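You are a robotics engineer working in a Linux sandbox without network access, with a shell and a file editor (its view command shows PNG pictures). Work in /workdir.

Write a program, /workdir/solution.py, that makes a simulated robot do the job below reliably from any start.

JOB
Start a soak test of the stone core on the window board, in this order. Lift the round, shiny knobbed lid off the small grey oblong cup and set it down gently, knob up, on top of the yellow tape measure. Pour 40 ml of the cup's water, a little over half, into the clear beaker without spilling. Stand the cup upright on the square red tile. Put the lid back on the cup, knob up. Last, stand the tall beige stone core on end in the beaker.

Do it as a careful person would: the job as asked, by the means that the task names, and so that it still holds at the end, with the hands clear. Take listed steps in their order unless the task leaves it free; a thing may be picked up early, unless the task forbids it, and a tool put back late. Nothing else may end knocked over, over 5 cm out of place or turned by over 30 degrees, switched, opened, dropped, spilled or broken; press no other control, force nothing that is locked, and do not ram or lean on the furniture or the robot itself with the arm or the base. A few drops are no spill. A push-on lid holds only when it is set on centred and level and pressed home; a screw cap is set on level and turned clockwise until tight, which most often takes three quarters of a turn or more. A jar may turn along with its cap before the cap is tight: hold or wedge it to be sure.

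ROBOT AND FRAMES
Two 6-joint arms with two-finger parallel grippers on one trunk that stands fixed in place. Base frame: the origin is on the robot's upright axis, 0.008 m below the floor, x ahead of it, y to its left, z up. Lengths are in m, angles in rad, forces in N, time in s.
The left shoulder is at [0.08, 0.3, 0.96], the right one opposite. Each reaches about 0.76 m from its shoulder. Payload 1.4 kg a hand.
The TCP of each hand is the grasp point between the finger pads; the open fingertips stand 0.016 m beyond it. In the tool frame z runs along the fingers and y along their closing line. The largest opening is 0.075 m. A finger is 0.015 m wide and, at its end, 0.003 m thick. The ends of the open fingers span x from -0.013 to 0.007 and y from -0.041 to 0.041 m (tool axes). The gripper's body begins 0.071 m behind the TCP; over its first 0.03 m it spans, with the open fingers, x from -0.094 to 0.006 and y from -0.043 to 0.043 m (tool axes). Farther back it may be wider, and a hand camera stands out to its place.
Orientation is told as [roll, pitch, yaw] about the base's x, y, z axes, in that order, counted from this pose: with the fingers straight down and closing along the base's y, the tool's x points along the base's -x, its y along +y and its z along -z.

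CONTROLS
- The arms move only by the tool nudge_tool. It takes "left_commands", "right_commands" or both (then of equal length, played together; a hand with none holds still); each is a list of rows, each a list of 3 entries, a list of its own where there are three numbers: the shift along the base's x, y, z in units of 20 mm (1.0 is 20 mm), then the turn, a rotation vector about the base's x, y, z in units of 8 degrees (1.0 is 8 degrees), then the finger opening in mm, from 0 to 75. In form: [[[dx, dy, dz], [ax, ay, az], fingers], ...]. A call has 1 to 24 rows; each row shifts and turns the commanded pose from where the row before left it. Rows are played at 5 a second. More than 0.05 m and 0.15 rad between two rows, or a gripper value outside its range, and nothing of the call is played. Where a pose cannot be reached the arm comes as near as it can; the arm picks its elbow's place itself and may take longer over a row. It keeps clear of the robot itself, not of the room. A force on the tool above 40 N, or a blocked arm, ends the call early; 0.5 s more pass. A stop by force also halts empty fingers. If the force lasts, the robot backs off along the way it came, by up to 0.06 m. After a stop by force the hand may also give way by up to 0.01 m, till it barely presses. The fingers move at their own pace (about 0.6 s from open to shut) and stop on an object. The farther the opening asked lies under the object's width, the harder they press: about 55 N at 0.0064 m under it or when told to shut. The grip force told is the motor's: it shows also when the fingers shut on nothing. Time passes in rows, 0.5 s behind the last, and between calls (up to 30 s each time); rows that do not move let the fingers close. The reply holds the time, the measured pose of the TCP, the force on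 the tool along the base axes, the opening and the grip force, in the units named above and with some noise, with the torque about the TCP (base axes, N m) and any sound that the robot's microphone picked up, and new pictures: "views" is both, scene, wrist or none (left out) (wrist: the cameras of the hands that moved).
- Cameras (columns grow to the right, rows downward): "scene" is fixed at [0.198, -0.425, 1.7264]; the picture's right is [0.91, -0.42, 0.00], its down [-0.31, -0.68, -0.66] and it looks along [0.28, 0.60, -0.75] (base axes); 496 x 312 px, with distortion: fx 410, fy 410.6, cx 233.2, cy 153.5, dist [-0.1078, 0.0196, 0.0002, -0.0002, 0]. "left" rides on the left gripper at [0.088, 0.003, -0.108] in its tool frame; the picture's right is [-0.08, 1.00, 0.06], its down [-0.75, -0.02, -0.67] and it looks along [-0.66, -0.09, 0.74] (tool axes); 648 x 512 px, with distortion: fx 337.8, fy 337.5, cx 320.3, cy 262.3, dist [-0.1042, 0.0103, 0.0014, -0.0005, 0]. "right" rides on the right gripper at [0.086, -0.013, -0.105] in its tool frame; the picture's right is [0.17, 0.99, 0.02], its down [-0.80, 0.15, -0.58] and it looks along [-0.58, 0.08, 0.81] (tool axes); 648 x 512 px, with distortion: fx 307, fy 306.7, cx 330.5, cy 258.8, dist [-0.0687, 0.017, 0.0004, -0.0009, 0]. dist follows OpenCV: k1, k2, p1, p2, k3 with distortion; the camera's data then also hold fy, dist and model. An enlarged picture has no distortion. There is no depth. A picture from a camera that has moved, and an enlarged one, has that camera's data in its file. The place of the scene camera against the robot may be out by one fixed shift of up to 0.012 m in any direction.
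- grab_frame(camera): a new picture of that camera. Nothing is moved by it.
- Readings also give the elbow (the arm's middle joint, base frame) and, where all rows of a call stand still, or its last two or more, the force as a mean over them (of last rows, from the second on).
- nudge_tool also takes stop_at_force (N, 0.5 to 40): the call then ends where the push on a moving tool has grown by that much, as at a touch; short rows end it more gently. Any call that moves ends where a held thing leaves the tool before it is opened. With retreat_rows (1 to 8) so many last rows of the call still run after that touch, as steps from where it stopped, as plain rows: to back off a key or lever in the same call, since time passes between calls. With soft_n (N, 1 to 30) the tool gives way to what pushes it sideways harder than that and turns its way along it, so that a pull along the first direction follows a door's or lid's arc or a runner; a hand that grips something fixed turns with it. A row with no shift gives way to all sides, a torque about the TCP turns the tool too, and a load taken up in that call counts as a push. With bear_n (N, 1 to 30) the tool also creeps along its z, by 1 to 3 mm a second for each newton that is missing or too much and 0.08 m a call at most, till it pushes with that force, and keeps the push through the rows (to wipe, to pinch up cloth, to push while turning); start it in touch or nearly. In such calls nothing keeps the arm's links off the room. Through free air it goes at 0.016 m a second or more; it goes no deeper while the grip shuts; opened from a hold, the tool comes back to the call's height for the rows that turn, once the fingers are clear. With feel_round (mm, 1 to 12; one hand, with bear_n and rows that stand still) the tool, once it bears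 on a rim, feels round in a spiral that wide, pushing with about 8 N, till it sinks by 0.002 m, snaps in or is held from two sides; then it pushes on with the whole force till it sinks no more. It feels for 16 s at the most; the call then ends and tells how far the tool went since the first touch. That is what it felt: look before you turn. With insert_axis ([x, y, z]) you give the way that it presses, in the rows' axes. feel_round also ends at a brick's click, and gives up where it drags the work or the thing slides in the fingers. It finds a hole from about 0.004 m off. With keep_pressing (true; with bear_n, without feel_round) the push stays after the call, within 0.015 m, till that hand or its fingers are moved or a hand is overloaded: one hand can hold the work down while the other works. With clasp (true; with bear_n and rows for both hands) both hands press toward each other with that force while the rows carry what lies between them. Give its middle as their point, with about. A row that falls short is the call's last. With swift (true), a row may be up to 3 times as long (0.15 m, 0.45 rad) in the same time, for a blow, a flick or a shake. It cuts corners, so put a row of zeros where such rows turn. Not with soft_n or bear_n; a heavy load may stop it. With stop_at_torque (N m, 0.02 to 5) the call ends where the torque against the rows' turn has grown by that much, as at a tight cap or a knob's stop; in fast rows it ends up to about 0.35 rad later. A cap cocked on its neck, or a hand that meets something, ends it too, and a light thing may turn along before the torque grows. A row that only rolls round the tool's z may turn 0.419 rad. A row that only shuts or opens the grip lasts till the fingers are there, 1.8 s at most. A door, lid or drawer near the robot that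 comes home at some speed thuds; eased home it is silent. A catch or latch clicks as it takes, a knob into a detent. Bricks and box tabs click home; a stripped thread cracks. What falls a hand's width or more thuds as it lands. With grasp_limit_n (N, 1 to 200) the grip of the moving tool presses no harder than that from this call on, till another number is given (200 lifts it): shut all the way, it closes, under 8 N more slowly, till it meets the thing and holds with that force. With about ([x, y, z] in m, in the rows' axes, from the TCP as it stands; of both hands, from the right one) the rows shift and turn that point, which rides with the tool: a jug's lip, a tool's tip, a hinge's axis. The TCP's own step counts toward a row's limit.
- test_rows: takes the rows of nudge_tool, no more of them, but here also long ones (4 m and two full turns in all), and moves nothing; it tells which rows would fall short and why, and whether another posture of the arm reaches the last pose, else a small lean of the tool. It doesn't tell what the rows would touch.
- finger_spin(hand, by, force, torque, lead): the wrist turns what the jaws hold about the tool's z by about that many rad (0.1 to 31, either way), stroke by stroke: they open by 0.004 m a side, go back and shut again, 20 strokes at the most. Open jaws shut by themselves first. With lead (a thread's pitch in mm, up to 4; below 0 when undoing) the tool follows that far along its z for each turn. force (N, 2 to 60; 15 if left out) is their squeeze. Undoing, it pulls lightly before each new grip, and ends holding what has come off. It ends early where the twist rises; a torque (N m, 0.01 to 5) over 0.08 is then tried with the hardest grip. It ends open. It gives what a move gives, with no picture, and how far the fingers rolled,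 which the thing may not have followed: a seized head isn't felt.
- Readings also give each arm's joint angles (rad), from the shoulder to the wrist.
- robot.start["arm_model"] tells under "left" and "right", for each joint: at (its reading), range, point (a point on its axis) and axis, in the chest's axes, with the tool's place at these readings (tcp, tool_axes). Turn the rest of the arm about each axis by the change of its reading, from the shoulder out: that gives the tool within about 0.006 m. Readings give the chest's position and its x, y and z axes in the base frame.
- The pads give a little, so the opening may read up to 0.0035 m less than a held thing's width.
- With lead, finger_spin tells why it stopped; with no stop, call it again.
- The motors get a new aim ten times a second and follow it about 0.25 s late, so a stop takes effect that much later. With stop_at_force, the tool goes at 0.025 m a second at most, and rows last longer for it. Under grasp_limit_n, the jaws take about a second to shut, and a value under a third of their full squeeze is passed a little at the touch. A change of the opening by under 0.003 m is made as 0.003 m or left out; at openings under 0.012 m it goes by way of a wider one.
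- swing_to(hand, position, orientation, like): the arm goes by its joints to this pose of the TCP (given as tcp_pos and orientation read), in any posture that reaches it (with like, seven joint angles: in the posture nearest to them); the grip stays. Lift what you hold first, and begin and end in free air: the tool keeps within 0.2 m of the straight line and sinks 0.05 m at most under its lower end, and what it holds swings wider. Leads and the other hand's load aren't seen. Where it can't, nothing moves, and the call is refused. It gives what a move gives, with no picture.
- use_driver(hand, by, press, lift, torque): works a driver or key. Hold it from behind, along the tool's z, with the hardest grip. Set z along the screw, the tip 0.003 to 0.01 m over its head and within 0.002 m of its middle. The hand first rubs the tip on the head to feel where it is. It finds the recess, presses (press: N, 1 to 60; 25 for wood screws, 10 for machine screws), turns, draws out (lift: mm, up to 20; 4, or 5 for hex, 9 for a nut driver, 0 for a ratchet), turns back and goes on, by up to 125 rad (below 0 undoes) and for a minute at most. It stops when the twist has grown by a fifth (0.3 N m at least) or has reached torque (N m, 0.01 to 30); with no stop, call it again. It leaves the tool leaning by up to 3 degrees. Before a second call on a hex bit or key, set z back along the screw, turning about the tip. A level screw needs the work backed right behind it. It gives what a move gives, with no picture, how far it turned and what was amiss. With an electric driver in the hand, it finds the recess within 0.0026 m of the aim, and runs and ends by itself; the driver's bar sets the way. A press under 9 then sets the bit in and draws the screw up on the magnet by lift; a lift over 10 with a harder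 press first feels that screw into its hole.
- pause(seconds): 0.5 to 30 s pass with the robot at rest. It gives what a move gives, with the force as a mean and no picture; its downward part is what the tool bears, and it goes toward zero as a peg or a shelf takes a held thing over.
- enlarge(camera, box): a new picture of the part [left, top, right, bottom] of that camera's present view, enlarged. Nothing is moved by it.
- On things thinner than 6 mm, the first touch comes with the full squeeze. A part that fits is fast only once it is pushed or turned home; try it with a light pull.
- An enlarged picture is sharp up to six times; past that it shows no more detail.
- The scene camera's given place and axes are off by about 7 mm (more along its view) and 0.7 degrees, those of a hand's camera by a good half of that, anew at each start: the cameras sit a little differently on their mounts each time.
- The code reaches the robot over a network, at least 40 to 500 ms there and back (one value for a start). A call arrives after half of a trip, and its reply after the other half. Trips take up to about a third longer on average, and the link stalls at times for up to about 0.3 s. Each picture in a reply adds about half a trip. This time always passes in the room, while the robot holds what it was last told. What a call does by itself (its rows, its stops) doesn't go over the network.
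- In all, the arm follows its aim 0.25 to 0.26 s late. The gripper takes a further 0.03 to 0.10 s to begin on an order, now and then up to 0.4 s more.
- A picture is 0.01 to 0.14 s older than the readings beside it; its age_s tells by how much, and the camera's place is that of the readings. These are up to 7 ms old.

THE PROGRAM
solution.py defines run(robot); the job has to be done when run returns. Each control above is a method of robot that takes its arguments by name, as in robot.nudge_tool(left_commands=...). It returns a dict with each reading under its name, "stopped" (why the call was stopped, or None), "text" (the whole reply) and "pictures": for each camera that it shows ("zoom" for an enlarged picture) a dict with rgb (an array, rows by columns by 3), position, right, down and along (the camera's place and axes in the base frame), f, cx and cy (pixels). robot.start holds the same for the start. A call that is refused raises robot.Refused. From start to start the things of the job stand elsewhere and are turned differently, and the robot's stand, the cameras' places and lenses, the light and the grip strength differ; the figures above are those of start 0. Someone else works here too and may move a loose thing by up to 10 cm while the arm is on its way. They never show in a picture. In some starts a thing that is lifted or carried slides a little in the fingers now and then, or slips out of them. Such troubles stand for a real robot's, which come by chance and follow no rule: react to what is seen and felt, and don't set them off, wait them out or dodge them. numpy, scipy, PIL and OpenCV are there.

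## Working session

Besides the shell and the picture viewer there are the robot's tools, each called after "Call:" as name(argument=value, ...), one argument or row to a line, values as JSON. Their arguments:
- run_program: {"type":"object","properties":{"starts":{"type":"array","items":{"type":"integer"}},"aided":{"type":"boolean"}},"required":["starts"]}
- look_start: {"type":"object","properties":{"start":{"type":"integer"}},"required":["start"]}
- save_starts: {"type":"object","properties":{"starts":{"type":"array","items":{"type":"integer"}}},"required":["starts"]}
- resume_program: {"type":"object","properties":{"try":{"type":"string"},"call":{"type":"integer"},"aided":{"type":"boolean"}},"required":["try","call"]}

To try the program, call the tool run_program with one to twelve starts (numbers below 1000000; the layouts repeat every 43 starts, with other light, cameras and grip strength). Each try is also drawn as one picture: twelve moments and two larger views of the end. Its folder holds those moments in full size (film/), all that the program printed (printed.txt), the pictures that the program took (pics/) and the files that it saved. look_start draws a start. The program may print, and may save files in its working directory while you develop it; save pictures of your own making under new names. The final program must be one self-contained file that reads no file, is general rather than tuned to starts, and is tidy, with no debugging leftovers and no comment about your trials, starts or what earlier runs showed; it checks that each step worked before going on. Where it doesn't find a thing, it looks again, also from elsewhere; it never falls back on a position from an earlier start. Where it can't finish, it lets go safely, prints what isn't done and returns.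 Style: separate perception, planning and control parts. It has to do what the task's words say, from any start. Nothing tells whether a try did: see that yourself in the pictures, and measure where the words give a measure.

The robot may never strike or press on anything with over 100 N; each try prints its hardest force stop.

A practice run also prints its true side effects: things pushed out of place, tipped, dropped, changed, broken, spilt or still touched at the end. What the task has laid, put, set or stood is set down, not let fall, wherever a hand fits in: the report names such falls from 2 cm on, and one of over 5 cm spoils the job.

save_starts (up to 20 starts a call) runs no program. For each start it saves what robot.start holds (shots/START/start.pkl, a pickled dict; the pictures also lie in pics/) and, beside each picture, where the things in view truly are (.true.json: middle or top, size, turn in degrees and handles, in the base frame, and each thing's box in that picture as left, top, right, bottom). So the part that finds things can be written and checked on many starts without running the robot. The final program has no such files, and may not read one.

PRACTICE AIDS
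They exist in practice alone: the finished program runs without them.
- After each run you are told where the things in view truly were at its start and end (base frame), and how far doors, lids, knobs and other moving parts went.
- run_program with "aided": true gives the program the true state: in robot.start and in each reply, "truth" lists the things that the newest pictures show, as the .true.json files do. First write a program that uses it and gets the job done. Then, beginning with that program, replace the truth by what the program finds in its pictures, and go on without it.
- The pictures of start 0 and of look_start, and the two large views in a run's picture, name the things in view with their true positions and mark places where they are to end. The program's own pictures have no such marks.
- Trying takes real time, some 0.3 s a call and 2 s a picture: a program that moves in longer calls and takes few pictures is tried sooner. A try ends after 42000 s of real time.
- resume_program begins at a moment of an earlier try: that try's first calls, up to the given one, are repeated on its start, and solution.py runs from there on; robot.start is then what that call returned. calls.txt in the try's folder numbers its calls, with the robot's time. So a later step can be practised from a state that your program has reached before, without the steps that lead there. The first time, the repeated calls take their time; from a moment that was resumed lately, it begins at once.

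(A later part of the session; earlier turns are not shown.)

Call:
run_program(
  starts=[88,89,91,93,94,95,97,112],
  aided=true,
)

```text
start 88: the program ran to its end; ended at 258 s after 147 calls; force stops 0; side effects: none; picture: runs/023_start88/film.png
truly, at the start (base frame, m): plug middle [0.417, 0.033, 0.945], turned -65.0 degrees; tape measure middle [0.39, 0.157, 0.883], turned -86.0 degrees; gauging cup middle [0.417, 0.033, 0.894], turned -65.0 degrees; test beaker middle [0.459, 0.262, 0.902], turned -169.0 degrees; lifted quarry tile middle [0.385, 0.408, 0.867], turned -83.0 degrees; stone core middle [0.532, 0.031, 0.929], turned -116.0 degrees; tape measure hook middle [0.392, 0.117, 0.869], slid to -0.0 (shut 0.0, open 0.07); laser level middle [0.387, 0.675, 0.978], turned -100.0 degrees; yellow card middle [0.356, -0.096, 0.858], its own corners [[0.329, -0.071, 0.857], [0.333, -0.126, 0.857], [0.383, -0.122, 0.857], [0.379, -0.067, 0.857]], 100% lying open; scrap of red barrier tape middle [0.458, -0.141, 0.863], its own corners [[0.378, -0.142, 0.857], [0.394, -0.19, 0.861], [0.539, -0.142, 0.859], [0.524, -0.095, 0.857]], 81% lying open
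truly, at the end (base frame, m): plug middle [0.383, 0.407, 0.965], turned -16.0 degrees; tape measure middle [0.39, 0.157, 0.883], turned -86.0 degrees; gauging cup middle [0.384, 0.407, 0.914], turned 10.0 degrees; test beaker middle [0.459, 0.262, 0.902], turned -169.0 degrees; lifted quarry tile middle [0.385, 0.408, 0.867], turned -83.0 degrees; stone core middle [0.461, 0.262, 0.933], turned -133.0 degrees; laser level middle [0.387, 0.675, 0.978], turned -100.0 degrees; yellow card middle [0.356, -0.096, 0.858], its own corners [[0.329, -0.071, 0.857], [0.333, -0.126, 0.857], [0.383, -0.122, 0.857], [0.379, -0.067, 0.857]], 100% lying open
truly, parts that move: tape measure hook slides from 0 (shut) to 70 (open) mm: -0 at the start, -0 to -0 on the way, -0 at the end; front window right casement turns from 0 (shut) to 75 (open) degrees: 0 at the start, 0 to 0 on the way, 0 at the end; front window left casement turns from 0 (shut) to 75 (open) degrees: 0 at the start, 0 to 0 on the way, 0 at the end; laser level head turns from 0 (shut) to 360 (open) degrees: 0 at the start, 0 to 0 on the way, 0 at the end
Done: find the things
Done: set the lid on the tape measure
Poured 40.4 ml of 72.1 ml.
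Done: pour 40 ml into the beaker and stand the cup on the tile
Done: put the lid back on the cup
Trouble: the left arm stopped: stopped in row 5 (left hand): the held thing left the tool; the commanded pose is now the measured one
Done: stand the core in the beaker
Done: check that all still stands in its place

start 89: the program ran to its end; ended at 274 s after 171 calls; force stops 0; side effects: none; picture: runs/023_start89/film.png
truly, at the start (base frame, m): plug middle [0.545, 0.077, 0.963], turned 87.0 degrees; tape measure middle [0.447, 0.041, 0.902], turned 22.0 degrees; gauging cup middle [0.545, 0.077, 0.912], turned 87.0 degrees; test beaker middle [0.42, 0.247, 0.92], turned -151.0 degrees; lifted quarry tile middle [0.439, 0.467, 0.885], turned 180.0 degrees; stone core middle [0.579, -0.026, 0.947], turned -7.0 degrees; yellow card middle [0.405, -0.095, 0.876], its own corners [[0.377, -0.07, 0.875], [0.382, -0.124, 0.875], [0.432, -0.12, 0.875], [0.427, -0.065, 0.875]], 100% lying open; scrap of red barrier tape middle [0.507, -0.139, 0.88], its own corners [[0.427, -0.14, 0.875], [0.444, -0.188, 0.879], [0.588, -0.138, 0.877], [0.572, -0.091, 0.875]], 81% lying open; laser level power button middle [0.358, 0.687, 0.917], slid to -0.0 (shut 0.0, open 0.003); laser level middle [0.425, 0.677, 0.995], turned -99.0 degrees; tape measure hook middle [0.485, 0.057, 0.887], slid to -0.0 (shut 0.0, open 0.073)
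truly, at the end (base frame, m): plug middle [0.44, 0.469, 0.983], turned 97.0 degrees; tape measure middle [0.447, 0.041, 0.902], turned 22.0 degrees; gauging cup middle [0.44, 0.469, 0.932], turned 51.0 degrees; test beaker middle [0.425, 0.181, 0.92], turned -151.0 degrees; lifted quarry tile middle [0.439, 0.467, 0.885], turned 180.0 degrees; stone core middle [0.428, 0.18, 0.951], turned -31.0 degrees; laser level power button middle [0.358, 0.687, 0.917], slid to -0.0 (shut 0.0, open 0.003); laser level middle [0.425, 0.677, 0.995], turned -99.0 degrees; yellow card middle [0.405, -0.095, 0.876], its own corners [[0.377, -0.07, 0.875], [0.382, -0.124, 0.875], [0.432, -0.12, 0.875], [0.427, -0.065, 0.875]], 100% lying open
truly, parts that move: laser level power button slides from 0 (shut) to 3 (open) mm: -0 at the start, -0 to -0 on the way, -0 at the end; tape measure hook slides from 0 (shut) to 73 (open) mm: -0 at the start, -0 to -0 on the way, -0 at the end; front window right casement turns from 0 (shut) to 75 (open) degrees: 0 at the start, 0 to 0 on the way, 0 at the end; laser level head turns from 0 (shut) to 360 (open) degrees: 0 at the start, 0 to 0 on the way, 0 at the end
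Done: find the things
Done: set the lid on the tape measure
Trouble: there is no room for the hand at the cup
Poured 39.7 ml of 72.1 ml.
Done: pour 40 ml into the beaker and stand the cup on the tile
Done: put the lid back on the cup
Done: stand the core in the beaker
Done: check that all still stands in its place

start 91: the program ran to its end; ended at 291 s after 171 calls; force stops 0; side effects: none; picture: runs/023_start91/film.png
truly, at the start (base frame, m): plug middle [0.42, -0.052, 0.953], turned 55.0 degrees; tape measure middle [0.412, 0.109, 0.892], turned -178.0 degrees; gauging cup middle [0.42, -0.052, 0.902], turned 55.0 degrees; test beaker middle [0.541, 0.081, 0.91], turned -155.0 degrees; lifted quarry tile middle [0.49, 0.391, 0.875], turned 40.0 degrees; stone core middle [0.549, -0.102, 0.937], turned -70.0 degrees; yellow card middle [0.362, -0.142, 0.866], its own corners [[0.339, -0.113, 0.865], [0.335, -0.167, 0.865], [0.384, -0.172, 0.865], [0.389, -0.117, 0.865]], 100% lying open; scrap of red barrier tape middle [0.455, -0.203, 0.871], its own corners [[0.376, -0.19, 0.865], [0.384, -0.241, 0.869], [0.535, -0.216, 0.867], [0.527, -0.167, 0.865]], 81% lying open; tape measure hook middle [0.371, 0.107, 0.877], slid to -0.0 (shut 0.0, open 0.071); laser level middle [0.515, 0.615, 0.986], turned -109.0 degrees
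truly, at the end (base frame, m): plug middle [0.491, 0.393, 0.973], turned 116.0 degrees; tape measure middle [0.412, 0.109, 0.892], turned -178.0 degrees; gauging cup middle [0.492, 0.393, 0.922], turned 10.0 degrees; test beaker middle [0.541, 0.081, 0.91], turned -155.0 degrees; lifted quarry tile middle [0.49, 0.391, 0.875], turned 40.0 degrees; stone core middle [0.542, 0.08, 0.941], turned -110.0 degrees; laser level head middle [0.52, 0.613, 1.02], turned to 0.0 degrees (shut 0.0, open 360.0); laser level middle [0.515, 0.615, 0.986], turned -109.0 degrees; yellow card middle [0.362, -0.142, 0.866], its own corners [[0.339, -0.113, 0.865], [0.335, -0.167, 0.865], [0.384, -0.172, 0.865], [0.389, -0.117, 0.865]], 100% lying open; scrap of red barrier tape middle [0.455, -0.203, 0.871], its own corners [[0.376, -0.19, 0.865], [0.384, -0.241, 0.869], [0.535, -0.216, 0.867], [0.527, -0.167, 0.865]], 81% lying open; tape measure hook middle [0.371, 0.107, 0.877], slid to -0.0 (shut 0.0, open 0.071); offcut of red cord middle [0.499, 0.71, 0.87]
truly, parts that move: tape measure hook slides from 0 (shut) to 71 (open) mm: -0 at the start, -0 to -0 on the way, -0 at the end; laser level head turns from 0 (shut) to 360 (open) degrees: 0 at the start, 0 to 0 on the way, 0 at the end; laser level power button slides from 0 (shut) to 3 (open) mm: -0 at the start, -0 to -0 on the way, -0 at the end; front window right casement turns from 0 (shut) to 75 (open) degrees: 0 at the start, 0 to 0 on the way, 0 at the end
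Done: find the things
Done: set the lid on the tape measure
Poured 41.1 ml of 71.3 ml.
Done: pour 40 ml into the beaker and stand the cup on the tile
Done: put the lid back on the cup
Done: stand the core in the beaker
Done: check that all still stands in its place

start 93: the program ran to its end; ended at 194 s after 139 calls; force stops 0; side effects: none; picture: runs/023_start93/film.png
truly, at the start (base frame, m): plug middle [0.525, 0.067, 0.951], turned -67.0 degrees; tape measure middle [0.394, 0.071, 0.889], turned -119.0 degrees; gauging cup middle [0.514, 0.076, 0.9], turned 152.0 degrees; test beaker middle [0.52, 0.246, 0.908], turned -44.0 degrees; lifted quarry tile middle [0.413, 0.408, 0.873], turned 77.0 degrees; stone core middle [0.553, -0.026, 0.935], turned 91.0 degrees; yellow card middle [0.389, -0.081, 0.864], its own corners [[0.362, -0.056, 0.863], [0.367, -0.111, 0.863], [0.417, -0.106, 0.863], [0.411, -0.051, 0.863]], 100% lying open; scrap of red barrier tape middle [0.492, -0.124, 0.868], its own corners [[0.412, -0.126, 0.863], [0.429, -0.174, 0.867], [0.573, -0.122, 0.865], [0.557, -0.075, 0.863]], 81% lying open; laser level middle [0.402, 0.691, 0.983], turned -98.0 degrees
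truly, at the end (base frame, m): plug middle [0.416, 0.404, 0.971], turned -38.0 degrees; tape measure middle [0.394, 0.071, 0.889], turned -119.0 degrees; gauging cup middle [0.416, 0.406, 0.92], turned -161.0 degrees; test beaker middle [0.52, 0.246, 0.908], turned -44.0 degrees; lifted quarry tile middle [0.413, 0.408, 0.873], turned 77.0 degrees; stone core middle [0.523, 0.247, 0.939], turned 101.0 degrees; laser level middle [0.402, 0.691, 0.983], turned -98.0 degrees
truly, parts that move: front window right casement turns from 0 (shut) to 75 (open) degrees: 0 at the start, 0 to 0 on the way, 0 at the end; tape measure hook slides from 0 (shut) to 71 (open) mm: -0 at the start, -0 to -0 on the way, -0 at the end; laser level head turns from 0 (shut) to 360 (open) degrees: 0 at the start, 0 to 0 on the way, 0 at the end
Done: find the things
Done: set the lid on the tape measure
Poured 38.8 ml of 70.6 ml.
Done: pour 40 ml into the beaker and stand the cup on the tile
Done: put the lid back on the cup
Done: stand the core in the beaker
Done: check that all still stands in its place

start 94: the program ran to its end; ended at 305 s after 186 calls; force stops 0; side effects: small scoop tipped; spilled 68 ml or g; small scoop was dropped, not set down; something was spilt; picture: runs/023_start94/film.png
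truly, at the start (base frame, m): plug middle [0.522, 0.103, 0.956], turned -130.0 degrees; tape measure middle [0.392, 0.124, 0.895], turned -35.0 degrees; gauging cup middle [0.522, 0.103, 0.905], turned -130.0 degrees; test beaker middle [0.518, 0.232, 0.913], turned 5.0 degrees; lifted quarry tile middle [0.482, 0.367, 0.878], turned -170.0 degrees; stone core middle [0.561, -0.041, 0.94], turned -62.0 degrees; yellow card middle [0.4, -0.075, 0.869], its own corners [[0.375, -0.048, 0.868], [0.376, -0.103, 0.868], [0.426, -0.102, 0.868], [0.425, -0.047, 0.868]], 100% lying open; laser level head middle [0.469, 0.694, 1.023], turned to 0.0 degrees (shut 0.0, open 360.0); laser level middle [0.464, 0.695, 0.989], turned -102.0 degrees
truly, at the end (base frame, m): plug middle [0.392, 0.122, 0.936], turned -139.0 degrees; tape measure middle [0.392, 0.124, 0.895], turned -35.0 degrees; gauging cup middle [0.513, 0.147, 0.895], turned -78.0 degrees; test beaker middle [0.52, 0.257, 0.913], turned 2.0 degrees; lifted quarry tile middle [0.482, 0.367, 0.878], turned -170.0 degrees; stone core middle [0.561, -0.041, 0.94], turned -62.0 degrees; laser level head middle [0.469, 0.694, 1.023], turned to 0.0 degrees (shut 0.0, open 360.0); laser level middle [0.464, 0.695, 0.989], turned -102.0 degrees
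truly, parts that move: laser level head turns from 0 (shut) to 360 (open) degrees: 0 at the start, 0 to 0 on the way, 0 at the end; front window right casement turns from 0 (shut) to 75 (open) degrees: 0 at the start, 0 to 0 on the way, 0 at the end; tape measure hook slides from 0 (shut) to 73 (open) mm: -0 at the start, -0 to -0 on the way, -0 at the end; laser level power button slides from 0 (shut) to 3 (open) mm: -0 at the start, -0 to -0 on the way, -0 at the end
Done: find the things
Done: set the lid on the tape measure
Trouble: the cup slid in the fingers
Trouble: the left arm stopped: stopped in row 6 (left hand): the held thing left the tool; the commanded pose is now the measured one
Trouble: the cup isn't where it was
Trouble: the cup can't be found
Trouble: the cup can't be found
Trouble: the cup can't be found
Trouble: the cup can't be found
Trouble: the cup isn't where it was
NOT done: pour 40 ml into the beaker and stand the cup on the tile
NOT done: put the lid back on the cup
NOT done: stand the core in the beaker
NOT done: check that all still stands in its place

start 95: the program ran to its end; ended at 223 s after 129 calls; force stops 0; side effects: none; picture: runs/023_start95/film.png
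truly, at the start (base frame, m): plug middle [0.453, -0.034, 0.957], turned -160.0 degrees; tape measure middle [0.361, 0.062, 0.896], turned 14.0 degrees; gauging cup middle [0.453, -0.034, 0.906], turned -160.0 degrees; test beaker middle [0.52, 0.102, 0.913], turned 14.0 degrees; lifted quarry tile middle [0.435, 0.378, 0.878], turned 52.0 degrees; stone core middle [0.529, -0.165, 0.941], turned -3.0 degrees; scrap of red barrier tape middle [0.432, -0.23, 0.874], its own corners [[0.352, -0.219, 0.868], [0.362, -0.27, 0.872], [0.512, -0.242, 0.871], [0.504, -0.193, 0.868]], 81% lying open; yellow card middle [0.338, -0.171, 0.869], its own corners [[0.315, -0.142, 0.868], [0.311, -0.197, 0.868], [0.361, -0.2, 0.868], [0.365, -0.145, 0.869]], 100% lying open; laser level head middle [0.483, 0.587, 1.023], turned to 0.0 degrees (shut 0.0, open 360.0); laser level middle [0.478, 0.588, 0.989], turned -108.0 degrees; laser level power button middle [0.414, 0.609, 0.91], slid to -0.0 (shut 0.0, open 0.003); offcut of red cord middle [0.461, 0.685, 0.873]
truly, at the end (base frame, m): plug middle [0.44, 0.38, 0.977], turned -110.0 degrees; tape measure middle [0.361, 0.062, 0.896], turned 14.0 degrees; gauging cup middle [0.44, 0.38, 0.926], turned -170.0 degrees; test beaker middle [0.52, 0.102, 0.913], turned 14.0 degrees; lifted quarry tile middle [0.435, 0.378, 0.878], turned 52.0 degrees; stone core middle [0.521, 0.097, 0.945], turned -24.0 degrees; laser level middle [0.478, 0.588, 0.989], turned -108.0 degrees; yellow card middle [0.338, -0.171, 0.869], its own corners [[0.315, -0.142, 0.868], [0.311, -0.197, 0.868], [0.361, -0.2, 0.868], [0.365, -0.145, 0.869]], 100% lying open; scrap of red barrier tape middle [0.432, -0.23, 0.874], its own corners [[0.352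, -0.219, 0.868], [0.362, -0.27, 0.872], [0.512, -0.242, 0.871], [0.504, -0.193, 0.868]], 81% lying open; offcut of red cord middle [0.461, 0.685, 0.873]; tape measure hook middle [0.403, 0.072, 0.881], slid to -0.0 (shut 0.0, open 0.074)
truly, parts that move: laser level head turns from 0 (shut) to 360 (open) degrees: 0 at the start, 0 to 0 on the way, 0 at the end; laser level power button slides from 0 (shut) to 3 (open) mm: -0 at the start, -0 to -0 on the way, -0 at the end; front window left casement turns from 0 (shut) to 75 (open) degrees: 0 at the start, 0 to 0 on the way, 0 at the end; tape measure hook slides from 0 (shut) to 74 (open) mm: -0 at the start, -0 to -0 on the way, -0 at the end; front window right casement turns from 0 (shut) to 75 (open) degrees: 0 at the start, 0 to 0 on the way, 0 at the end
Done: find the things
Done: set the lid on the tape measure
Poured 39.7 ml of 72.9 ml.
Done: pour 40 ml into the beaker and stand the cup on the tile
Done: put the lid back on the cup
Done: stand the core in the beaker
Done: check that all still stands in its place

start 97: the program ran to its end; ended at 291 s after 197 calls; force stops 0; side effects: none; picture: runs/023_start97/film.png
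truly, at the start (base frame, m): plug middle [0.552, -0.002, 0.959], turned -116.0 degrees; tape measure middle [0.592, 0.106, 0.898], turned 95.0 degrees; gauging cup middle [0.557, -0.026, 0.908], turned -127.0 degrees; test beaker middle [0.681, 0.133, 0.916], turned 74.0 degrees; lifted quarry tile middle [0.578, 0.304, 0.881], turned 3.0 degrees; stone core middle [0.722, -0.095, 0.943], turned 161.0 degrees; yellow card middle [0.553, -0.136, 0.872], its own corners [[0.526, -0.11, 0.871], [0.529, -0.164, 0.871], [0.579, -0.162, 0.871], [0.576, -0.107, 0.871]], 100% lying open; tape measure hook middle [0.588, 0.148, 0.883], slid to -0.0 (shut 0.0, open 0.073); scrap of red barrier tape middle [0.654, -0.183, 0.876], its own corners [[0.573, -0.182, 0.871], [0.589, -0.23, 0.875], [0.734, -0.185, 0.873], [0.72, -0.137, 0.871]], 81% lying open; laser level power button middle [0.533, 0.648, 0.913], slid to -0.0 (shut 0.0, open 0.003); laser level middle [0.599, 0.635, 0.991], turned -101.0 degrees
truly, at the end (base frame, m): plug middle [0.579, 0.302, 0.979], turned -62.0 degrees; tape measure middle [0.594, 0.106, 0.898], turned 95.0 degrees; gauging cup middle [0.58, 0.302, 0.928], turned -160.0 degrees; test beaker middle [0.681, 0.133, 0.916], turned 74.0 degrees; lifted quarry tile middle [0.578, 0.304, 0.881], turned 3.0 degrees; stone core middle [0.683, 0.132, 0.947], turned -169.0 degrees; laser level power button middle [0.533, 0.648, 0.913], slid to -0.0 (shut 0.0, open 0.003); laser level middle [0.599, 0.635, 0.991], turned -101.0 degrees
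truly, parts that move: tape measure hook slides from 0 (shut) to 73 (open) mm: -0 at the start, -0 to -0 on the way, -0 at the end; laser level power button slides from 0 (shut) to 3 (open) mm: -0 at the start, -0 to -0 on the way, -0 at the end; laser level head turns from 0 (shut) to 360 (open) degrees: 0 at the start, 0 to 0 on the way, 0 at the end; front window right casement turns from 0 (shut) to 75 (open) degrees: 0 at the start, 0 to 0 on the way, 0 at the end
Done: find the things
Done: set the lid on the tape measure
Trouble: there is no room for the hand at the cup
Poured 38.1 ml of 71.3 ml.
Done: pour 40 ml into the beaker and stand the cup on the tile
Done: put the lid back on the cup
Done: stand the core in the beaker
Done: check that all still stands in its place

start 112: the program ran to its end; ended at 220 s after 151 calls; force stops 0; side effects: none; picture: runs/023_start112/film.png
truly, at the start (base frame, m): plug middle [0.508, 0.053, 0.963], turned -72.0 degrees; tape measure middle [0.443, 0.161, 0.902], turned -3.0 degrees; gauging cup middle [0.508, 0.053, 0.912], turned -72.0 degrees; test beaker middle [0.515, 0.253, 0.92], turned -73.0 degrees; lifted quarry tile middle [0.439, 0.427, 0.884], turned 108.0 degrees; stone core middle [0.525, -0.048, 0.947], turned 175.0 degrees; laser level middle [0.488, 0.668, 0.995], turned -106.0 degrees; scrap of red barrier tape middle [0.47, -0.152, 0.88], its own corners [[0.39, -0.143, 0.875], [0.401, -0.193, 0.879], [0.55, -0.161, 0.877], [0.54, -0.112, 0.875]], 81% lying open; yellow card middle [0.374, -0.096, 0.875], its own corners [[0.349, -0.067, 0.875], [0.348, -0.122, 0.875], [0.398, -0.124, 0.875], [0.399, -0.069, 0.875]], 100% lying open
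truly, at the end (base frame, m): plug middle [0.441, 0.428, 0.983], turned -21.0 degrees; tape measure middle [0.444, 0.161, 0.902], turned -3.0 degrees; gauging cup middle [0.442, 0.43, 0.932], turned 20.0 degrees; test beaker middle [0.515, 0.253, 0.92], turned -73.0 degrees; lifted quarry tile middle [0.439, 0.427, 0.884], turned 108.0 degrees; stone core middle [0.519, 0.253, 0.951], turned -175.0 degrees; laser level head middle [0.492, 0.667, 1.029], turned to 0.0 degrees (shut 0.0, open 360.0); laser level middle [0.488, 0.668, 0.995], turned -106.0 degrees; yellow card middle [0.374, -0.096, 0.875], its own corners [[0.349, -0.067, 0.875], [0.348, -0.122, 0.875], [0.398, -0.124, 0.875], [0.399, -0.069, 0.875]], 100% lying open; scrap of red barrier tape middle [0.47, -0.152, 0.88], its own corners [[0.39, -0.143, 0.875], [0.401, -0.193, 0.879], [0.55, -0.161, 0.877], [0.54, -0.112, 0.875]], 81% lying open
truly, parts that move: laser level head turns from 0 (shut) to 360 (open) degrees: 0 at the start, 0 to 0 on the way, 0 at the end; laser level power button slides from 0 (shut) to 3 (open) mm: -0 at the start, -0 to -0 on the way, -0 at the end; front window right casement turns from 0 (shut) to 75 (open) degrees: 0 at the start, 0 to 0 on the way, 0 at the end
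Done: find the things
Done: set the lid on the tape measure
Poured 41.9 ml of 72.1 ml.
Done: pour 40 ml into the beaker and stand the cup on the tile
Done: put the lid back on the cup
Done: stand the core in the beaker
Done: check that all still stands in its place
```

```bash
cd /workdir; grep -n "" runs/023_start94/trace.txt | sed -n '/take cup/,$p' | head -120 | cut -c1-200
```

```text
57:[48 79s] >> right take cup cpu 18
58:[49 82s]    mv r 9 at [504  77 967] err [-0.1  0.2  5.6] [ 0.2 -0.3  0.1] open 74.8
59:[50 82s]    look +lid 55/77 [-0.1 -0.9  0.1] +cup 100/88 [ 0.8  2.4 -0.7] .tape 23/65 [ 0.1 -0.7 -0.4] +core 32/79 [2.1 2.4 0.2] +beak 74/62 [-0.8 -0.2  0.5] +tile 80/81 [-0.8  2.6 -0.7]
60:[50 82s]      vs truth lid [7 3 0] cup [ 9  6 -1] core [9 3 0] beak [6 4 0] tile [ 5  4 -1]
61:[51 85s]    mv r 9 at [539 120 923] err [-0.3  0.4  4.3] [ 0.  -0.2  0.4] open 74.8
62:[52 85s]    look +cup 100/87 [-1.8 -0.6 -0.6] +beak 44/63 [-0.1  2.1  0.1] +tile 81/73 [ 1.   2.1 -0.3]
63:[52 85s]      vs truth cup [7 5 0] beak [ 5  5 -1] tile [ 6  4 -1]
64:[53 86s]    mv r 1 at [537 120 923] err [-0.   0.7  0.4] [-0.1 -0.1 -0. ] open 74.8
65:[54 87s]    mv r 1 at [537 120 923] err [ 0.7 -0.  -0.2] [-0.2  0.  -0.1] open 58.5
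66:[55 88s]    mv r 1 at [537 120 923] err [ 0.6  1.9 -0. ] [ 0.2 -0.3  0. ] open 58.2
67:[56 90s]    mv r 5 at [537 120 948] err [1.  2.8 6.6] [ 0.3 -0.5  0.1] open 59.1
68:[57 90s]    look H:cup 100/21 [-7.4 -0.6  5.7][ 0.3 -3.9 -0.5] H:cup 97/88 [12.2  0.8 28.7][-0.5  2.1  0.2] +beak 61/80 [0.4 0.5 0.2] +tile 91/86 [-1.3  2.  -0. ]
69:[57 90s]      vs truth beak [6 5 0] tile [ 5  5 -1] cup [5 3 0] tilt 1.4/1
70:[57 90s] >> right put cpu 19
71:[58 92s]    mv r 4 at [527 107 975] err [3.4 2.6 2.3] [ 0.7 -0.7  0.2] open 59.1
72:[59 93s]    mv r 4 at [527 107 957] err [2.2 1.5 2.9] [ 0.3 -0.4  0.1] open 59.1
73:[60 93s]      align True [-0.3  0.4  0.5] [ 0.1 -0.   0.1]
74:[60 93s]    look H:cup 97/81 [-0.   0.3  0. ][-0.4 -0.1 -0.1] +beak 61/78 [ 0.4  0.8 -0.2] +tile 87/78 [ 0.4  2.  -0.4]
75:[60 93s]      vs truth beak [ 6  5 -1] tile [ 5  5 -1] cup [ 7  4 -2] tilt 0.6/1
76:[61 95s]    mv r 5 at [527 107 947] err [2.4 1.7 6.1] [ 0.6 -0.5  0.3] open 59.1
77:[61 95s] >> right let_go cpu 19
78:[62 96s]    mv r 2 at [527 107 947] err [1.5 1.3 4.7] [ 0.4 -0.4  0.4] open 59.1
79:[63 97s]    mv r 1 at [527 107 947] err [1.2 1.4 4.3] [ 0.3 -0.3  0.3] open 73.9
80:[64 99s]    mv r 8 at [492  64 990] err [ 1.  -0.1 -4.2] [-0.   0.3 -0.2] open 73.9
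81:[64 99s] >> right inspect cup cpu 19
82:[65 99s]    look +lid 70/75 [-0.2 -0.1  0.1] +cup 100/86 [ 0.8  1.3 -0.9] .tape 26/59 [-1.1 -3.8  0.3] +core 36/93 [3.8 2.8 0.3] +beak 84/61 [-0.2 -1.2  0.3] +tile 76/53 [-0.7  0.8 -0.4]
83:[65 99s]      vs truth lid [7 3 0] cup [ 9  7 -1] core [13  6  0] beak [6 5 0] tile [ 4  5 -1]
84:[65 99s] !! TROUBLE in take the cup slid in the fingers
85:[65 99s] >> right back_off cpu 20
86:[66 102s]    mv r 8 at [ 456   22 1034] err [ 1.3  0.1 -1.7] [-0.1  0.1 -0. ] open 73.9
87:[66 102s] == move right cup to spot pitch 50 cost 8.0
88:[66 102s] >> right take cup cpu 21
89:[67 105s]    mv r 5 at [496  68 975] err [-0.8 -0.   2.5] [-0.  -0.2  0. ] open 73.9
90:[68 105s]    look +lid 70/74 [-0.  -0.1  0.3] +cup 100/88 [-0.   0.1 -0.6] .tape 26/58 [-0.3 -0.9 -0. ] +core 35/90 [-3.9 -0.7 -0.1] +beak 76/59 [-0.5 -0.8  0.7] +tile 80/80 [ 1.7  1.3 -0.4]
91:[68 105s]      vs truth lid [7 3 1] cup [9 7 0] core [13  6  0] beak [6 5 0] tile [ 6  5 -1]
92:[69 108s]    mv r 8 at [530 110 932] err [ 0.3 -0.1  4.3] [ 0.1 -0.2  0.1] open 73.9
93:[70 108s]    look +cup 100/87 [-1.5 -0.8 -0.6] +beak 56/75 [ 0.2  2.3 -0. ] +tile 63/76 [ 0.4  2.6 -0.4]
94:[70 108s]      vs truth cup [7 6 0] beak [ 6  5 -1] tile [ 6  5 -1]
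95:[71 109s]    mv r 1 at [528 109 931] err [0.6 1.8 4.9] [ 0.2 -0.5  0.2] open 73.9
96:[72 109s]    mv r 1 at [528 109 931] err [-0.4  0.6 -1.2] [0.2 0.2 0.1] open 73.9
97:[73 111s]    mv r 1 at [528 109 931] err [-0.7 -0.7 -0.9] [-0.1  0.3 -0.1] open 58.8
98:[74 111s]    mv r 1 at [528 109 931] err [-0.9  1.3  0.1] [ 0.4  0.3 -0.1] open 58.8
99:[75 113s]    mv r 5 at [528 109 956] err [-0.4  1.7 -5.1] [0.2 0.3 0. ] open 58.8
100:[76 113s]    look H:cup 100/83 [-0.5 -0.3 -2.4][-0.2 -0.8 -1.2] +beak 54/85 [ 0.2 -0.7  0.5] +tile 84/67 [-0.9  1.1 -0.1]
101:[76 113s]      vs truth beak [6 5 0] tile [ 5  5 -1] cup [ 8  7 -2] tilt 0.5/1
102:[76 113s] >> right put cpu 22
103:[77 116s]    mv r 12 at [464   9 955] err [-0.4  1.  -4.1] [-0.5  0.5  0.3] open 58.8
104:[78 118s]    mv r 4 at [464   9 937] err [-0.7  1.2  1.9] [ 0.1 -0.1  0.4] open 58.8
105:[79 118s]      align True [-0.2 -1.   1. ] [-0.2 -0.1 -0.2]
106:[79 118s]    look H:cup 100/83 [-1.4 -0.7 -2.4][-0.2  0.9 -0. ] +core 42/91 [-2.6 -1.8  0.2] +beak 31/74 [ 0.1 -0.1  0.2]
107:[79 118s]      vs truth core [12  4  0] beak [6 5 0] cup [ 8  4 -3] tilt 0.9/1
108:[80 120s]    mv r 6 at [464  10 925] err [0.5 1.1 4. ] [ 0.3 -0.1  0.1] open 58.8
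109:[80 120s] >> right let_go cpu 22
110:[81 120s]    mv r 1 at [464  10 925] err [1.3 1.8 4. ] [ 0.5 -0.5  0.2] open 58.8
111:[82 122s]    mv r 1 at [464  10 925] err [1.6 1.  3.6] [ 0.4 -0.4  0. ] open 73.6
112:[83 124s]    mv r 8 at [410   9 969] err [-0.1 -0.6 -2.9] [-0.2  0.6  0.1] open 73.6
113:[83 124s] >> right inspect cup cpu 22
114:[84 126s]    mv r 4 at [ 411    5 1007] err [ 0.7 -0.4 -2. ] [-0.1  0.2 -0.3] open 73.6
115:[85 126s]    look +lid 75/83 [-0.6  1.2  0.4] +cup 100/96 [-1.2  0.2 -0. ] .tape 23/79 [-3.1 -1.5  0.4] +core 68/94 [-1.2  0.1 -0.3] +beak 76/72 [-0.1  0.1  0.4]
116:[85 126s]      vs truth lid [6 4 1] cup [8 4 0] core [12  4  0] beak [6 5 0]
117:[85 126s] == move left cup to tile pitch 50 cost 3.6
118:[85 126s] >> right measure_water cpu 24
119:[86 129s]    mv r 5 at [ 393    3 1035] err [ 0.3 -1.   2.1] [ 0.2 -0.2  0. ] open 73.6
120:[87 129s]    look +lid 100/74 [-0.1 -0.7  0.6] +cup 100/93 [ 0.7 -0.1 -0.7] +tape 49/67 [ 0.3 -0.6 -0.5] +core 66/91 [-1.7  0.1 -0.2] +beak 98/78 [ 0.7 -0.1  0. ] +tile 48/68 [ 0.   0.8 -0. ]
121:[87 129s]      vs truth lid [6 3 1] cup [ 8  4 -1] tape [7 3 0] core [11  4  0] beak [ 6  5 -1] tile [ 5  6 -1]
122:[88 129s] == water 71.3
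123:[89 134s]    mv r 18 at [ 200 -450 1059] err [ 1.  -0.1  1. ] [-0.   0.  -0.3] open 73.6
124:[89 134s] >> left take cup cpu 25
125:[90 138s]    mv l 18 at [429  10 967] err [0.6 0.9 1.2] [-0.2 -0.   0.1] open 73.6
126:[91 138s]    look .lid 29/86 [0.1 0.1 0.1] +cup 89/93 [ 0.3 -0.3 -0.4] +core 55/93 [-0.7 -0.1 -0.2] .beak 23/72 [3.4 1.6 0.3]
127:[91 138s]      vs truth cup [9 4 0] core [11  4  0]
128:[92 140s]    mv l 8 at [483  12 924] err [0.2 0.2 2.3] [-0.1  0.2  0.3] open 73.6
129:[93 140s]      align False [0. 0. 0.] [0. 0. 0.]
130:[93 140s]    look +cup 76/90 [-1.2 -1.9 -0.3] .core 20/96 [-0.   0.3  0. ]
131:[93 140s]      vs truth cup [7 2 0]
132:[94 142s]    mv l 1 at [482   9 923] err [ 1.6 -0.5 -2.2] [-0.1 -0.1  0. ] open 73.6
133:[95 142s]    mv l 1 at [482   9 923] err [-1.4  1.9 -3.6] [ 0.5  0.3 -0.1] open 73.6
134:[96 143s]    mv l 1 at [482   9 923] err [ 0.6 -0.3  1.4] [-0.  -0.2  0. ] open 73.6
135:[97 144s]    mv l 1 at [482   9 923] err [ 0.3 -0.5  1.2] [-0.  -0.1 -0.1] open 58.5
136:[98 145s]    mv l 1 at [482   9 923] err [ 1.  -0.3  1.8] [-0.2 -0.3  0.1] open 58.5
137:[99 147s]    mv l 5 at [482   9 948] err [ 2.1 -0.8  0.8] [-0.5 -0.6  0.1] open 58.5
138:[100 147s]      align False [0. 0. 0.] [0. 0. 0.]
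139:[100 147s]    look H:cup 81/91 [-0.3 -0.4 -0.7][-0.8 -0.5 -0.2]
140:[100 147s]      vs truth cup [8 3 0] tilt 1.0/1
141:[101 149s]    mv l 10 at [ 482    9 1033] err [ 0.6  0.3 -0.3] [-0.1  0.1 -0.1] open 58.5
142:[102 149s]      align False [0. 0. 0.] [0. 0. 0.]
143:[102 149s]    look H:cup 80/88 [-0.  -0.1  0.1][-0.  -0.  -0.2]
144:[102 149s]      vs truth cup [ 7  3 -1] tilt 0.4/0
145:[102 149s] >> left pour cpu 26
146:[102 149s] >> left inspect beaker cpu 26
147:[103 153s] !! TRUE MOVE test beaker [0.518, 0.232, 0.913] [0.52, 0.257, 0.913] 0
148:[103 153s] !! STOPPED stopped in row 6 (left hand): the held thing left the tool; the commanded pose is now the measured one ['time_s: 152.6', 'stopped in row 6 (left hand): the held thing left th
149:[103 153s] !! TROUBLE in inspect the left arm stopped: stopped in row 6 (left hand): the held thing left the tool; the commanded pose is now the measured one
150:[103 153s] !! TROUBLE in pour the left arm stopped: stopped in row 6 (left hand): the held thing left the tool; the commanded pose is now the measured one
151:[103 153s] >> left back_off cpu 26
152:[104 154s]    mv l 1 at [ 450   48 1068] err [ 0.2 -0.1  0.5] [-0.  -0.1 -0.1] open 74.2
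153:[105 156s]    mv l 8 at [ 400   69 1112] err [ 1.4 -0.4 -0.9] [ 0.1  0.3 -0.4] open 74.2
154:[106 158s]    mv l 7 at [ 340  176 1033] err [0.4 0.7 1.1] [-0.1 -0.1  0.1] open 74.2
155:[107 158s]    look +lid 100/72 [ 0.5  0.9 -0.4] .tape 24/82 [-0.3  0.8 -0.3] +core 100/96 [-1.2 -0.7 -0.4] +beak 75/31 [ 1.5 22.6  0.1]
156:[107 158s]      vs truth lid [7 4 0] core [10  3  0] beak [ 6  5 -1]
157:[108 161s]    mv l 4 at [ 337  159 1011] err [-0.7  0.6  0.4] [-0.2 -0.  -0.2] open 74.2
158:[109 161s]    look +lid 100/76 [ 0.2 -0.1 -0.5] .tape 23/84 [-0.2 -1.5 -0.1] +core 100/69 [ 0.3 -0.1 -0.3] +beak 63/91 [-0.2  0.1  0.1]
159:[109 161s]      vs truth lid [7 4 0] core [10  3  0] beak [6 5 0]
160:[110 164s]    mv l 4 at [ 388  114 1011] err [ 0.4 -1.   0.6] [ 0.   0.1 -0.1] open 74.2
161:[111 164s]    look +lid 58/64 [-0.4  0.2 -0.5] +core 100/92 [-0.7  0.6 -0.4]
162:[111 164s]      vs truth lid [7 5 0] core [10  3  0]
163:[112 168s]    mv l 7 at [ 365  120 1034] err [ 0.6  0.1 -0.1] [ 0.  -0.2 -0.4] open 74.2
164:[113 168s]    look +lid 100/85 [ 0.5 -0.3 -0.5] +core 66/96 [-1.   0.9 -0.1] +beak 100/91 [ 0.6  0.2 -0.2] .tile 23/57 [-0.5  6.9 -0.2]
165:[113 168s]      vs truth lid [7 4 0] core [9 3 0] beak [ 6  5 -1]
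166:[114 171s]    mv l 5 at [ 382  203 1034] err [ 1.1  2.3 -0.9] [0.2 0.3 0.2] open 74.2
167:[115 171s]    look +lid 100/83 [ 0.1 -0.4 -0.7] .tape 24/83 [-0.1  0.6 -0. ] +core 93/97 [-0.6  0.2 -0.2] +beak 84/91 [ 0.4 -0.3 -0.3] +tile 68/93 [ 0.5 -1.   0.2]
168:[115 171s]      vs truth lid [7 4 0] core [9 3 0] beak [ 6  5 -1] tile [5 5 0]
169:[116 174s]    mv l 5 at [ 406  293 1034] err [ 0.1  1.5 -0.2] [0.4 0.2 0.2] open 74.2
170:[117 174s]    look +beak 85/91 [ 0.4 -0.4 -0.6] +tile 42/97 [-0.  -0.4  0.4]
171:[117 174s]      vs truth cup [-54 195  10] beak [ 7  4 -1] tile [5 4 0]
172:[117 174s] == move left cup to spot pitch 50 cost 18.5
173:[117 174s] >> left take cup cpu 37
174:[118 178s]    mv l 6 at [396 383 980] err [0.9 0.4 1. ] [-0.1  0.1  0.4] open 17.4
175:[119 178s]      align True [ 0.5 -0.4  0.5] [-0.1 -0.1 -0.1]
176:[119 178s]    look ?cup 77/17 [-10.3  -1.6  -0.3] +beak 88/88 [-1.1  0.5  0.2] +tile 71/95 [-0.7 -0.3  0.4]
```

View /workdir/runs/023_start94/film.png

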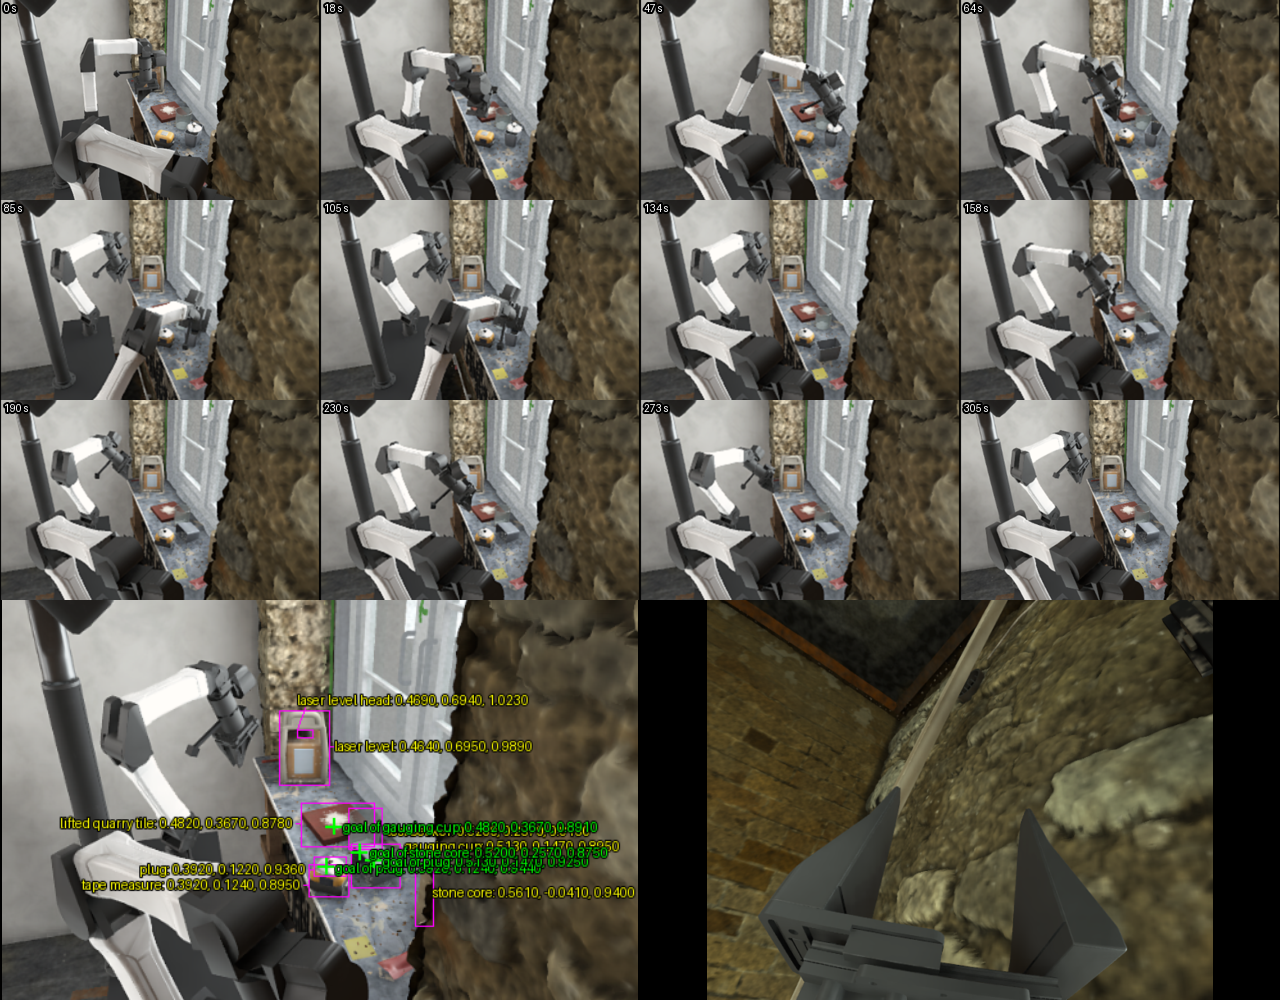

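```bash
cd /workdir && cat tmp/r1.py | head -20; python3 tmp/r1.py 23 94 97 104 | cut -c1-330; grep -c "left the tool" runs/0*/trace.txt | grep -v ":0"; for f in runs/0*/trace.txt; do awk -v f=$f '/>> (left|right) take/{t=$4" "$6} /== move/{m=$0} / mv /{p=$0} /STOPPED.*left the tool/{sub(/.*pitch/,"pitch",m); sub(/ err.*/,"",p); print substr(f,6,13), t, m, "|", p, "|", $1,$2,$5,$6,$7,$8}' $f; done
```

```text
import sys; sys.path.insert(0,'/workdir/dev')
from util import *
np.set_printoptions(precision=1,suppress=True,linewidth=200)
n,s,lo,hi=map(int,sys.argv[1:5])
for i,name,k,r in calls(n,s,lo,hi):
    if name=='joints': continue
    print(i,name,{a:b for a,b in k.items() if 'commands' not in a})
    for a in k:
        if 'commands' in a and len(sys.argv)>5:
            for row in k[a]: print('    ',np.array(row[0])*20,np.array(row[1])*8,row[2])
    print('   ',' | '.join(l for l in r['text'].split('\n') if not l.startswith(('right','chest','left_el','left_jo')))[:600])
    for t in r.get('truth') or []:
        if t['name'] in ('gauging cup','plug','stone core','test beaker'): print('      ',t['name'],t['centre'],t.get('tilt'),t.get('yaw'))
97 nudge_tool {'grasp_limit_n': 45}
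    time_s: 144.4 | left_tcp_pos: [0.4797, 0.0095, 0.9217] | left_orientation: [-0.012, -0.843, -0.021] | left_wrist_force: [-1.3, 1.0, 0.4] | left_moment: [-0.1, -0.04, 0.03] | left_opening: 0.0585 | left_grasp_force: 42.9 | left joints allow a turn about the tool's z of: [2.618, -1.571]
       plug [0.392, 0.122, 0.936] 0 -139.0
       gauging cup [0.461, 0.006, 0.906] 0 -180.0
       test beaker [0.518, 0.232, 0.913] 0 5.0
       stone core [0.561, -0.041, 0.94] 0 -62.0
98 nudge_tool {}
    time_s: 145.1 | left_tcp_pos: [0.4807, 0.0094, 0.9229] | left_orientation: [-0.018, -0.848, -0.014] | left_wrist_force: [-0.9, -0.1, -3.6] | left_moment: [0.05, -0.04, 0.05] | left_opening: 0.0585 | left_grasp_force: 43.3 | left joints allow a turn about the tool's z of: [2.618, -1.571]
       plug [0.392, 0.122, 0.936] 0 -139.0
       gauging cup [0.461, 0.006, 0.906] 0 -180.0
       test beaker [0.518, 0.232, 0.913] 0 5.0
       stone core [0.561, -0.041, 0.94] 0 -62.0
99 nudge_tool {}
    time_s: 146.7 | left_tcp_pos: [0.4819, 0.0092, 0.947] | left_orientation: [-0.026, -0.853, -0.008] | left_wrist_force: [-0.2, 0.0, -3.6] | left_moment: [-0.03, -0.04, 0.04] | left_opening: 0.0585 | left_grasp_force: 42.3 | left joints allow a turn about the tool's z of: [2.618, -1.571]
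       plug [0.392, 0.122, 0.936] 0 -139.0
       gauging cup [0.462, 0.005, 0.93] 1 -180.0
       test beaker [0.518, 0.232, 0.913] 0 5.0
       stone core [0.561, -0.041, 0.94] 0 -62.0
100 grab_frame {'camera': 'left'}
    taken
       plug [0.392, 0.122, 0.936] 0 -139.0
       gauging cup [0.462, 0.005, 0.93] 1 -180.0
       test beaker [0.518, 0.232, 0.913] 0 5.0
       stone core [0.561, -0.041, 0.94] 0 -62.0
101 nudge_tool {}
    time_s: 149.4 | left_tcp_pos: [0.4805, 0.0115, 1.0311] | left_orientation: [-0.015, -0.841, -0.019] | left_wrist_force: [-4.7, 4.4, -3.3] | left_moment: [-0.03, -0.04, 0.05] | left_opening: 0.0585 | left_grasp_force: 43.0 | left joints allow a turn about the tool's z of: [2.618, -1.571]
       plug [0.392, 0.122, 0.936] 0 -139.0
       gauging cup [0.461, 0.006, 1.015] 0 180.0
       test beaker [0.518, 0.232, 0.913] 0 5.0
       stone core [0.561, -0.041, 0.94] 0 -62.0
102 grab_frame {'camera': 'left'}
    taken
       plug [0.392, 0.122, 0.936] 0 -139.0
       gauging cup [0.461, 0.006, 1.015] 0 180.0
       test beaker [0.518, 0.232, 0.913] 0 5.0
       stone core [0.561, -0.041, 0.94] 0 -62.0
103 nudge_tool {}
    time_s: 152.6 | left_tcp_pos: [0.4472, 0.0476, 1.0658] | left_orientation: [-0.04, -0.869, -0.379] | left_wrist_force: [-0.5, -0.4, 0.4] | left_moment: [-0.01, 0.0, 0.02] | left_opening: 0.0 | left_grasp_force: 39.3 | left joints allow a turn about the tool's z of: [2.269, -1.92] | stopped in row 6 (left hand): the held thin
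       plug [0.392, 0.122, 0.936] 0 -139.0
       gauging cup [0.513, 0.147, 0.895] 85 -78.0
       test beaker [0.52, 0.257, 0.913] 0 2.0
       stone core [0.561, -0.041, 0.94] 0 -62.0
104 nudge_tool {}
    time_s: 153.8 | left_tcp_pos: [0.4472, 0.0476, 1.0658] | left_orientation: [-0.04, -0.869, -0.381] | left_wrist_force: [-0.3, -0.8, -0.8] | left_mean force: [-0.23, -0.39, -0.06] | left_moment: [0.01, 0.03, -0.02] | left_opening: 0.0742 | left_grasp_force: 0.1 | left joints allow a turn about the tool's z of: [2.269, -1.92]
       plug [0.392, 0.122, 0.936] 0 -139.0
       gauging cup [0.513, 0.147, 0.895] 85 -78.0
       test beaker [0.52, 0.257, 0.913] 0 2.0
       stone core [0.561, -0.041, 0.94] 0 -62.0
runs/010_start2/trace.txt:2
runs/010_start27/trace.txt:6
runs/011_start2/trace.txt:4
runs/011_start8/trace.txt:2
runs/014_start2/trace.txt:2
runs/014_start26/trace.txt:4
runs/014_start8/trace.txt:2
runs/014_start9/trace.txt:2
runs/020_start15/trace.txt:2
runs/021_start66/trace.txt:2
runs/023_start88/trace.txt:2
runs/023_start94/trace.txt:3
010_start2/tr left cup pitch 30 cost 3.6 | [42 65s]    mv l 5 at [412  49 946] | [44 68s] stopped in row 7
010_start27/t left core pitch 60 cost 0.6 | [89 132s]    mv l 5 at [ 493 -151 1021] | [91 134s] stopped in row 6
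010_start27/t left core pitch 60 cost 0.6 | [101 147s]    mv l 5 at [ 453 -114 1022] | [103 150s] stopped in row 8
011_start2/tr left cup pitch 30 cost 3.9 | [46 66s]    mv l 5 at [420  32 945] | [48 69s] stopped in row 5
011_start2/tr left core pitch 60 cost 0.6 | [104 144s]    mv l 4 at [536  28 983] | [105 146s] stopped in row 5
011_start8/tr left cup pitch 50 cost 2.5 | [92 139s]    mv l 5 at [485   7 947] | [94 141s] stopped in row 7
014_start2/tr left lid pitch 30 cost 3.4 | [73 100s]    mv l 1 at [388 157 939] | [74 101s] stopped in row 5
014_start26/t left lid pitch 30 cost 3.1 | [93 130s]    mv l 1 at [423 162 965] | [94 133s] stopped in row 5
014_start26/t left lid pitch 30 cost 3.1 | [105 146s]    mv l 1 at [425 161 965] | [106 147s] stopped in row 5
014_start8/tr left lid pitch 30 cost 3.2 | [105 150s]    mv l 5 at [394 128 977] | [107 152s] stopped in row 5
014_start9/tr left lid pitch 30 cost 3.0 | [76 106s]    mv l 1 at [356  68 954] | [77 108s] stopped in row 5
020_start15/t left core pitch 60 cost 0.6 | [136 193s]    mv l 4 at [544  -1 989] | [137 195s] stopped in row 5
021_start66/t left core pitch 80 cost 1.1 | [141 203s]    mv l 5 at [ 660  -46 1014] | [143 206s] stopped in row 7
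023_start88/t left core pitch 50 cost 1.5 | [103 188s]    mv l 4 at [535  27 982] | [104 191s] stopped in row 5
023_start94/t left cup pitch 50 cost 3.6 | [101 149s]    mv l 10 at [ 482    9 1033] | [103 153s] stopped in row 6
```

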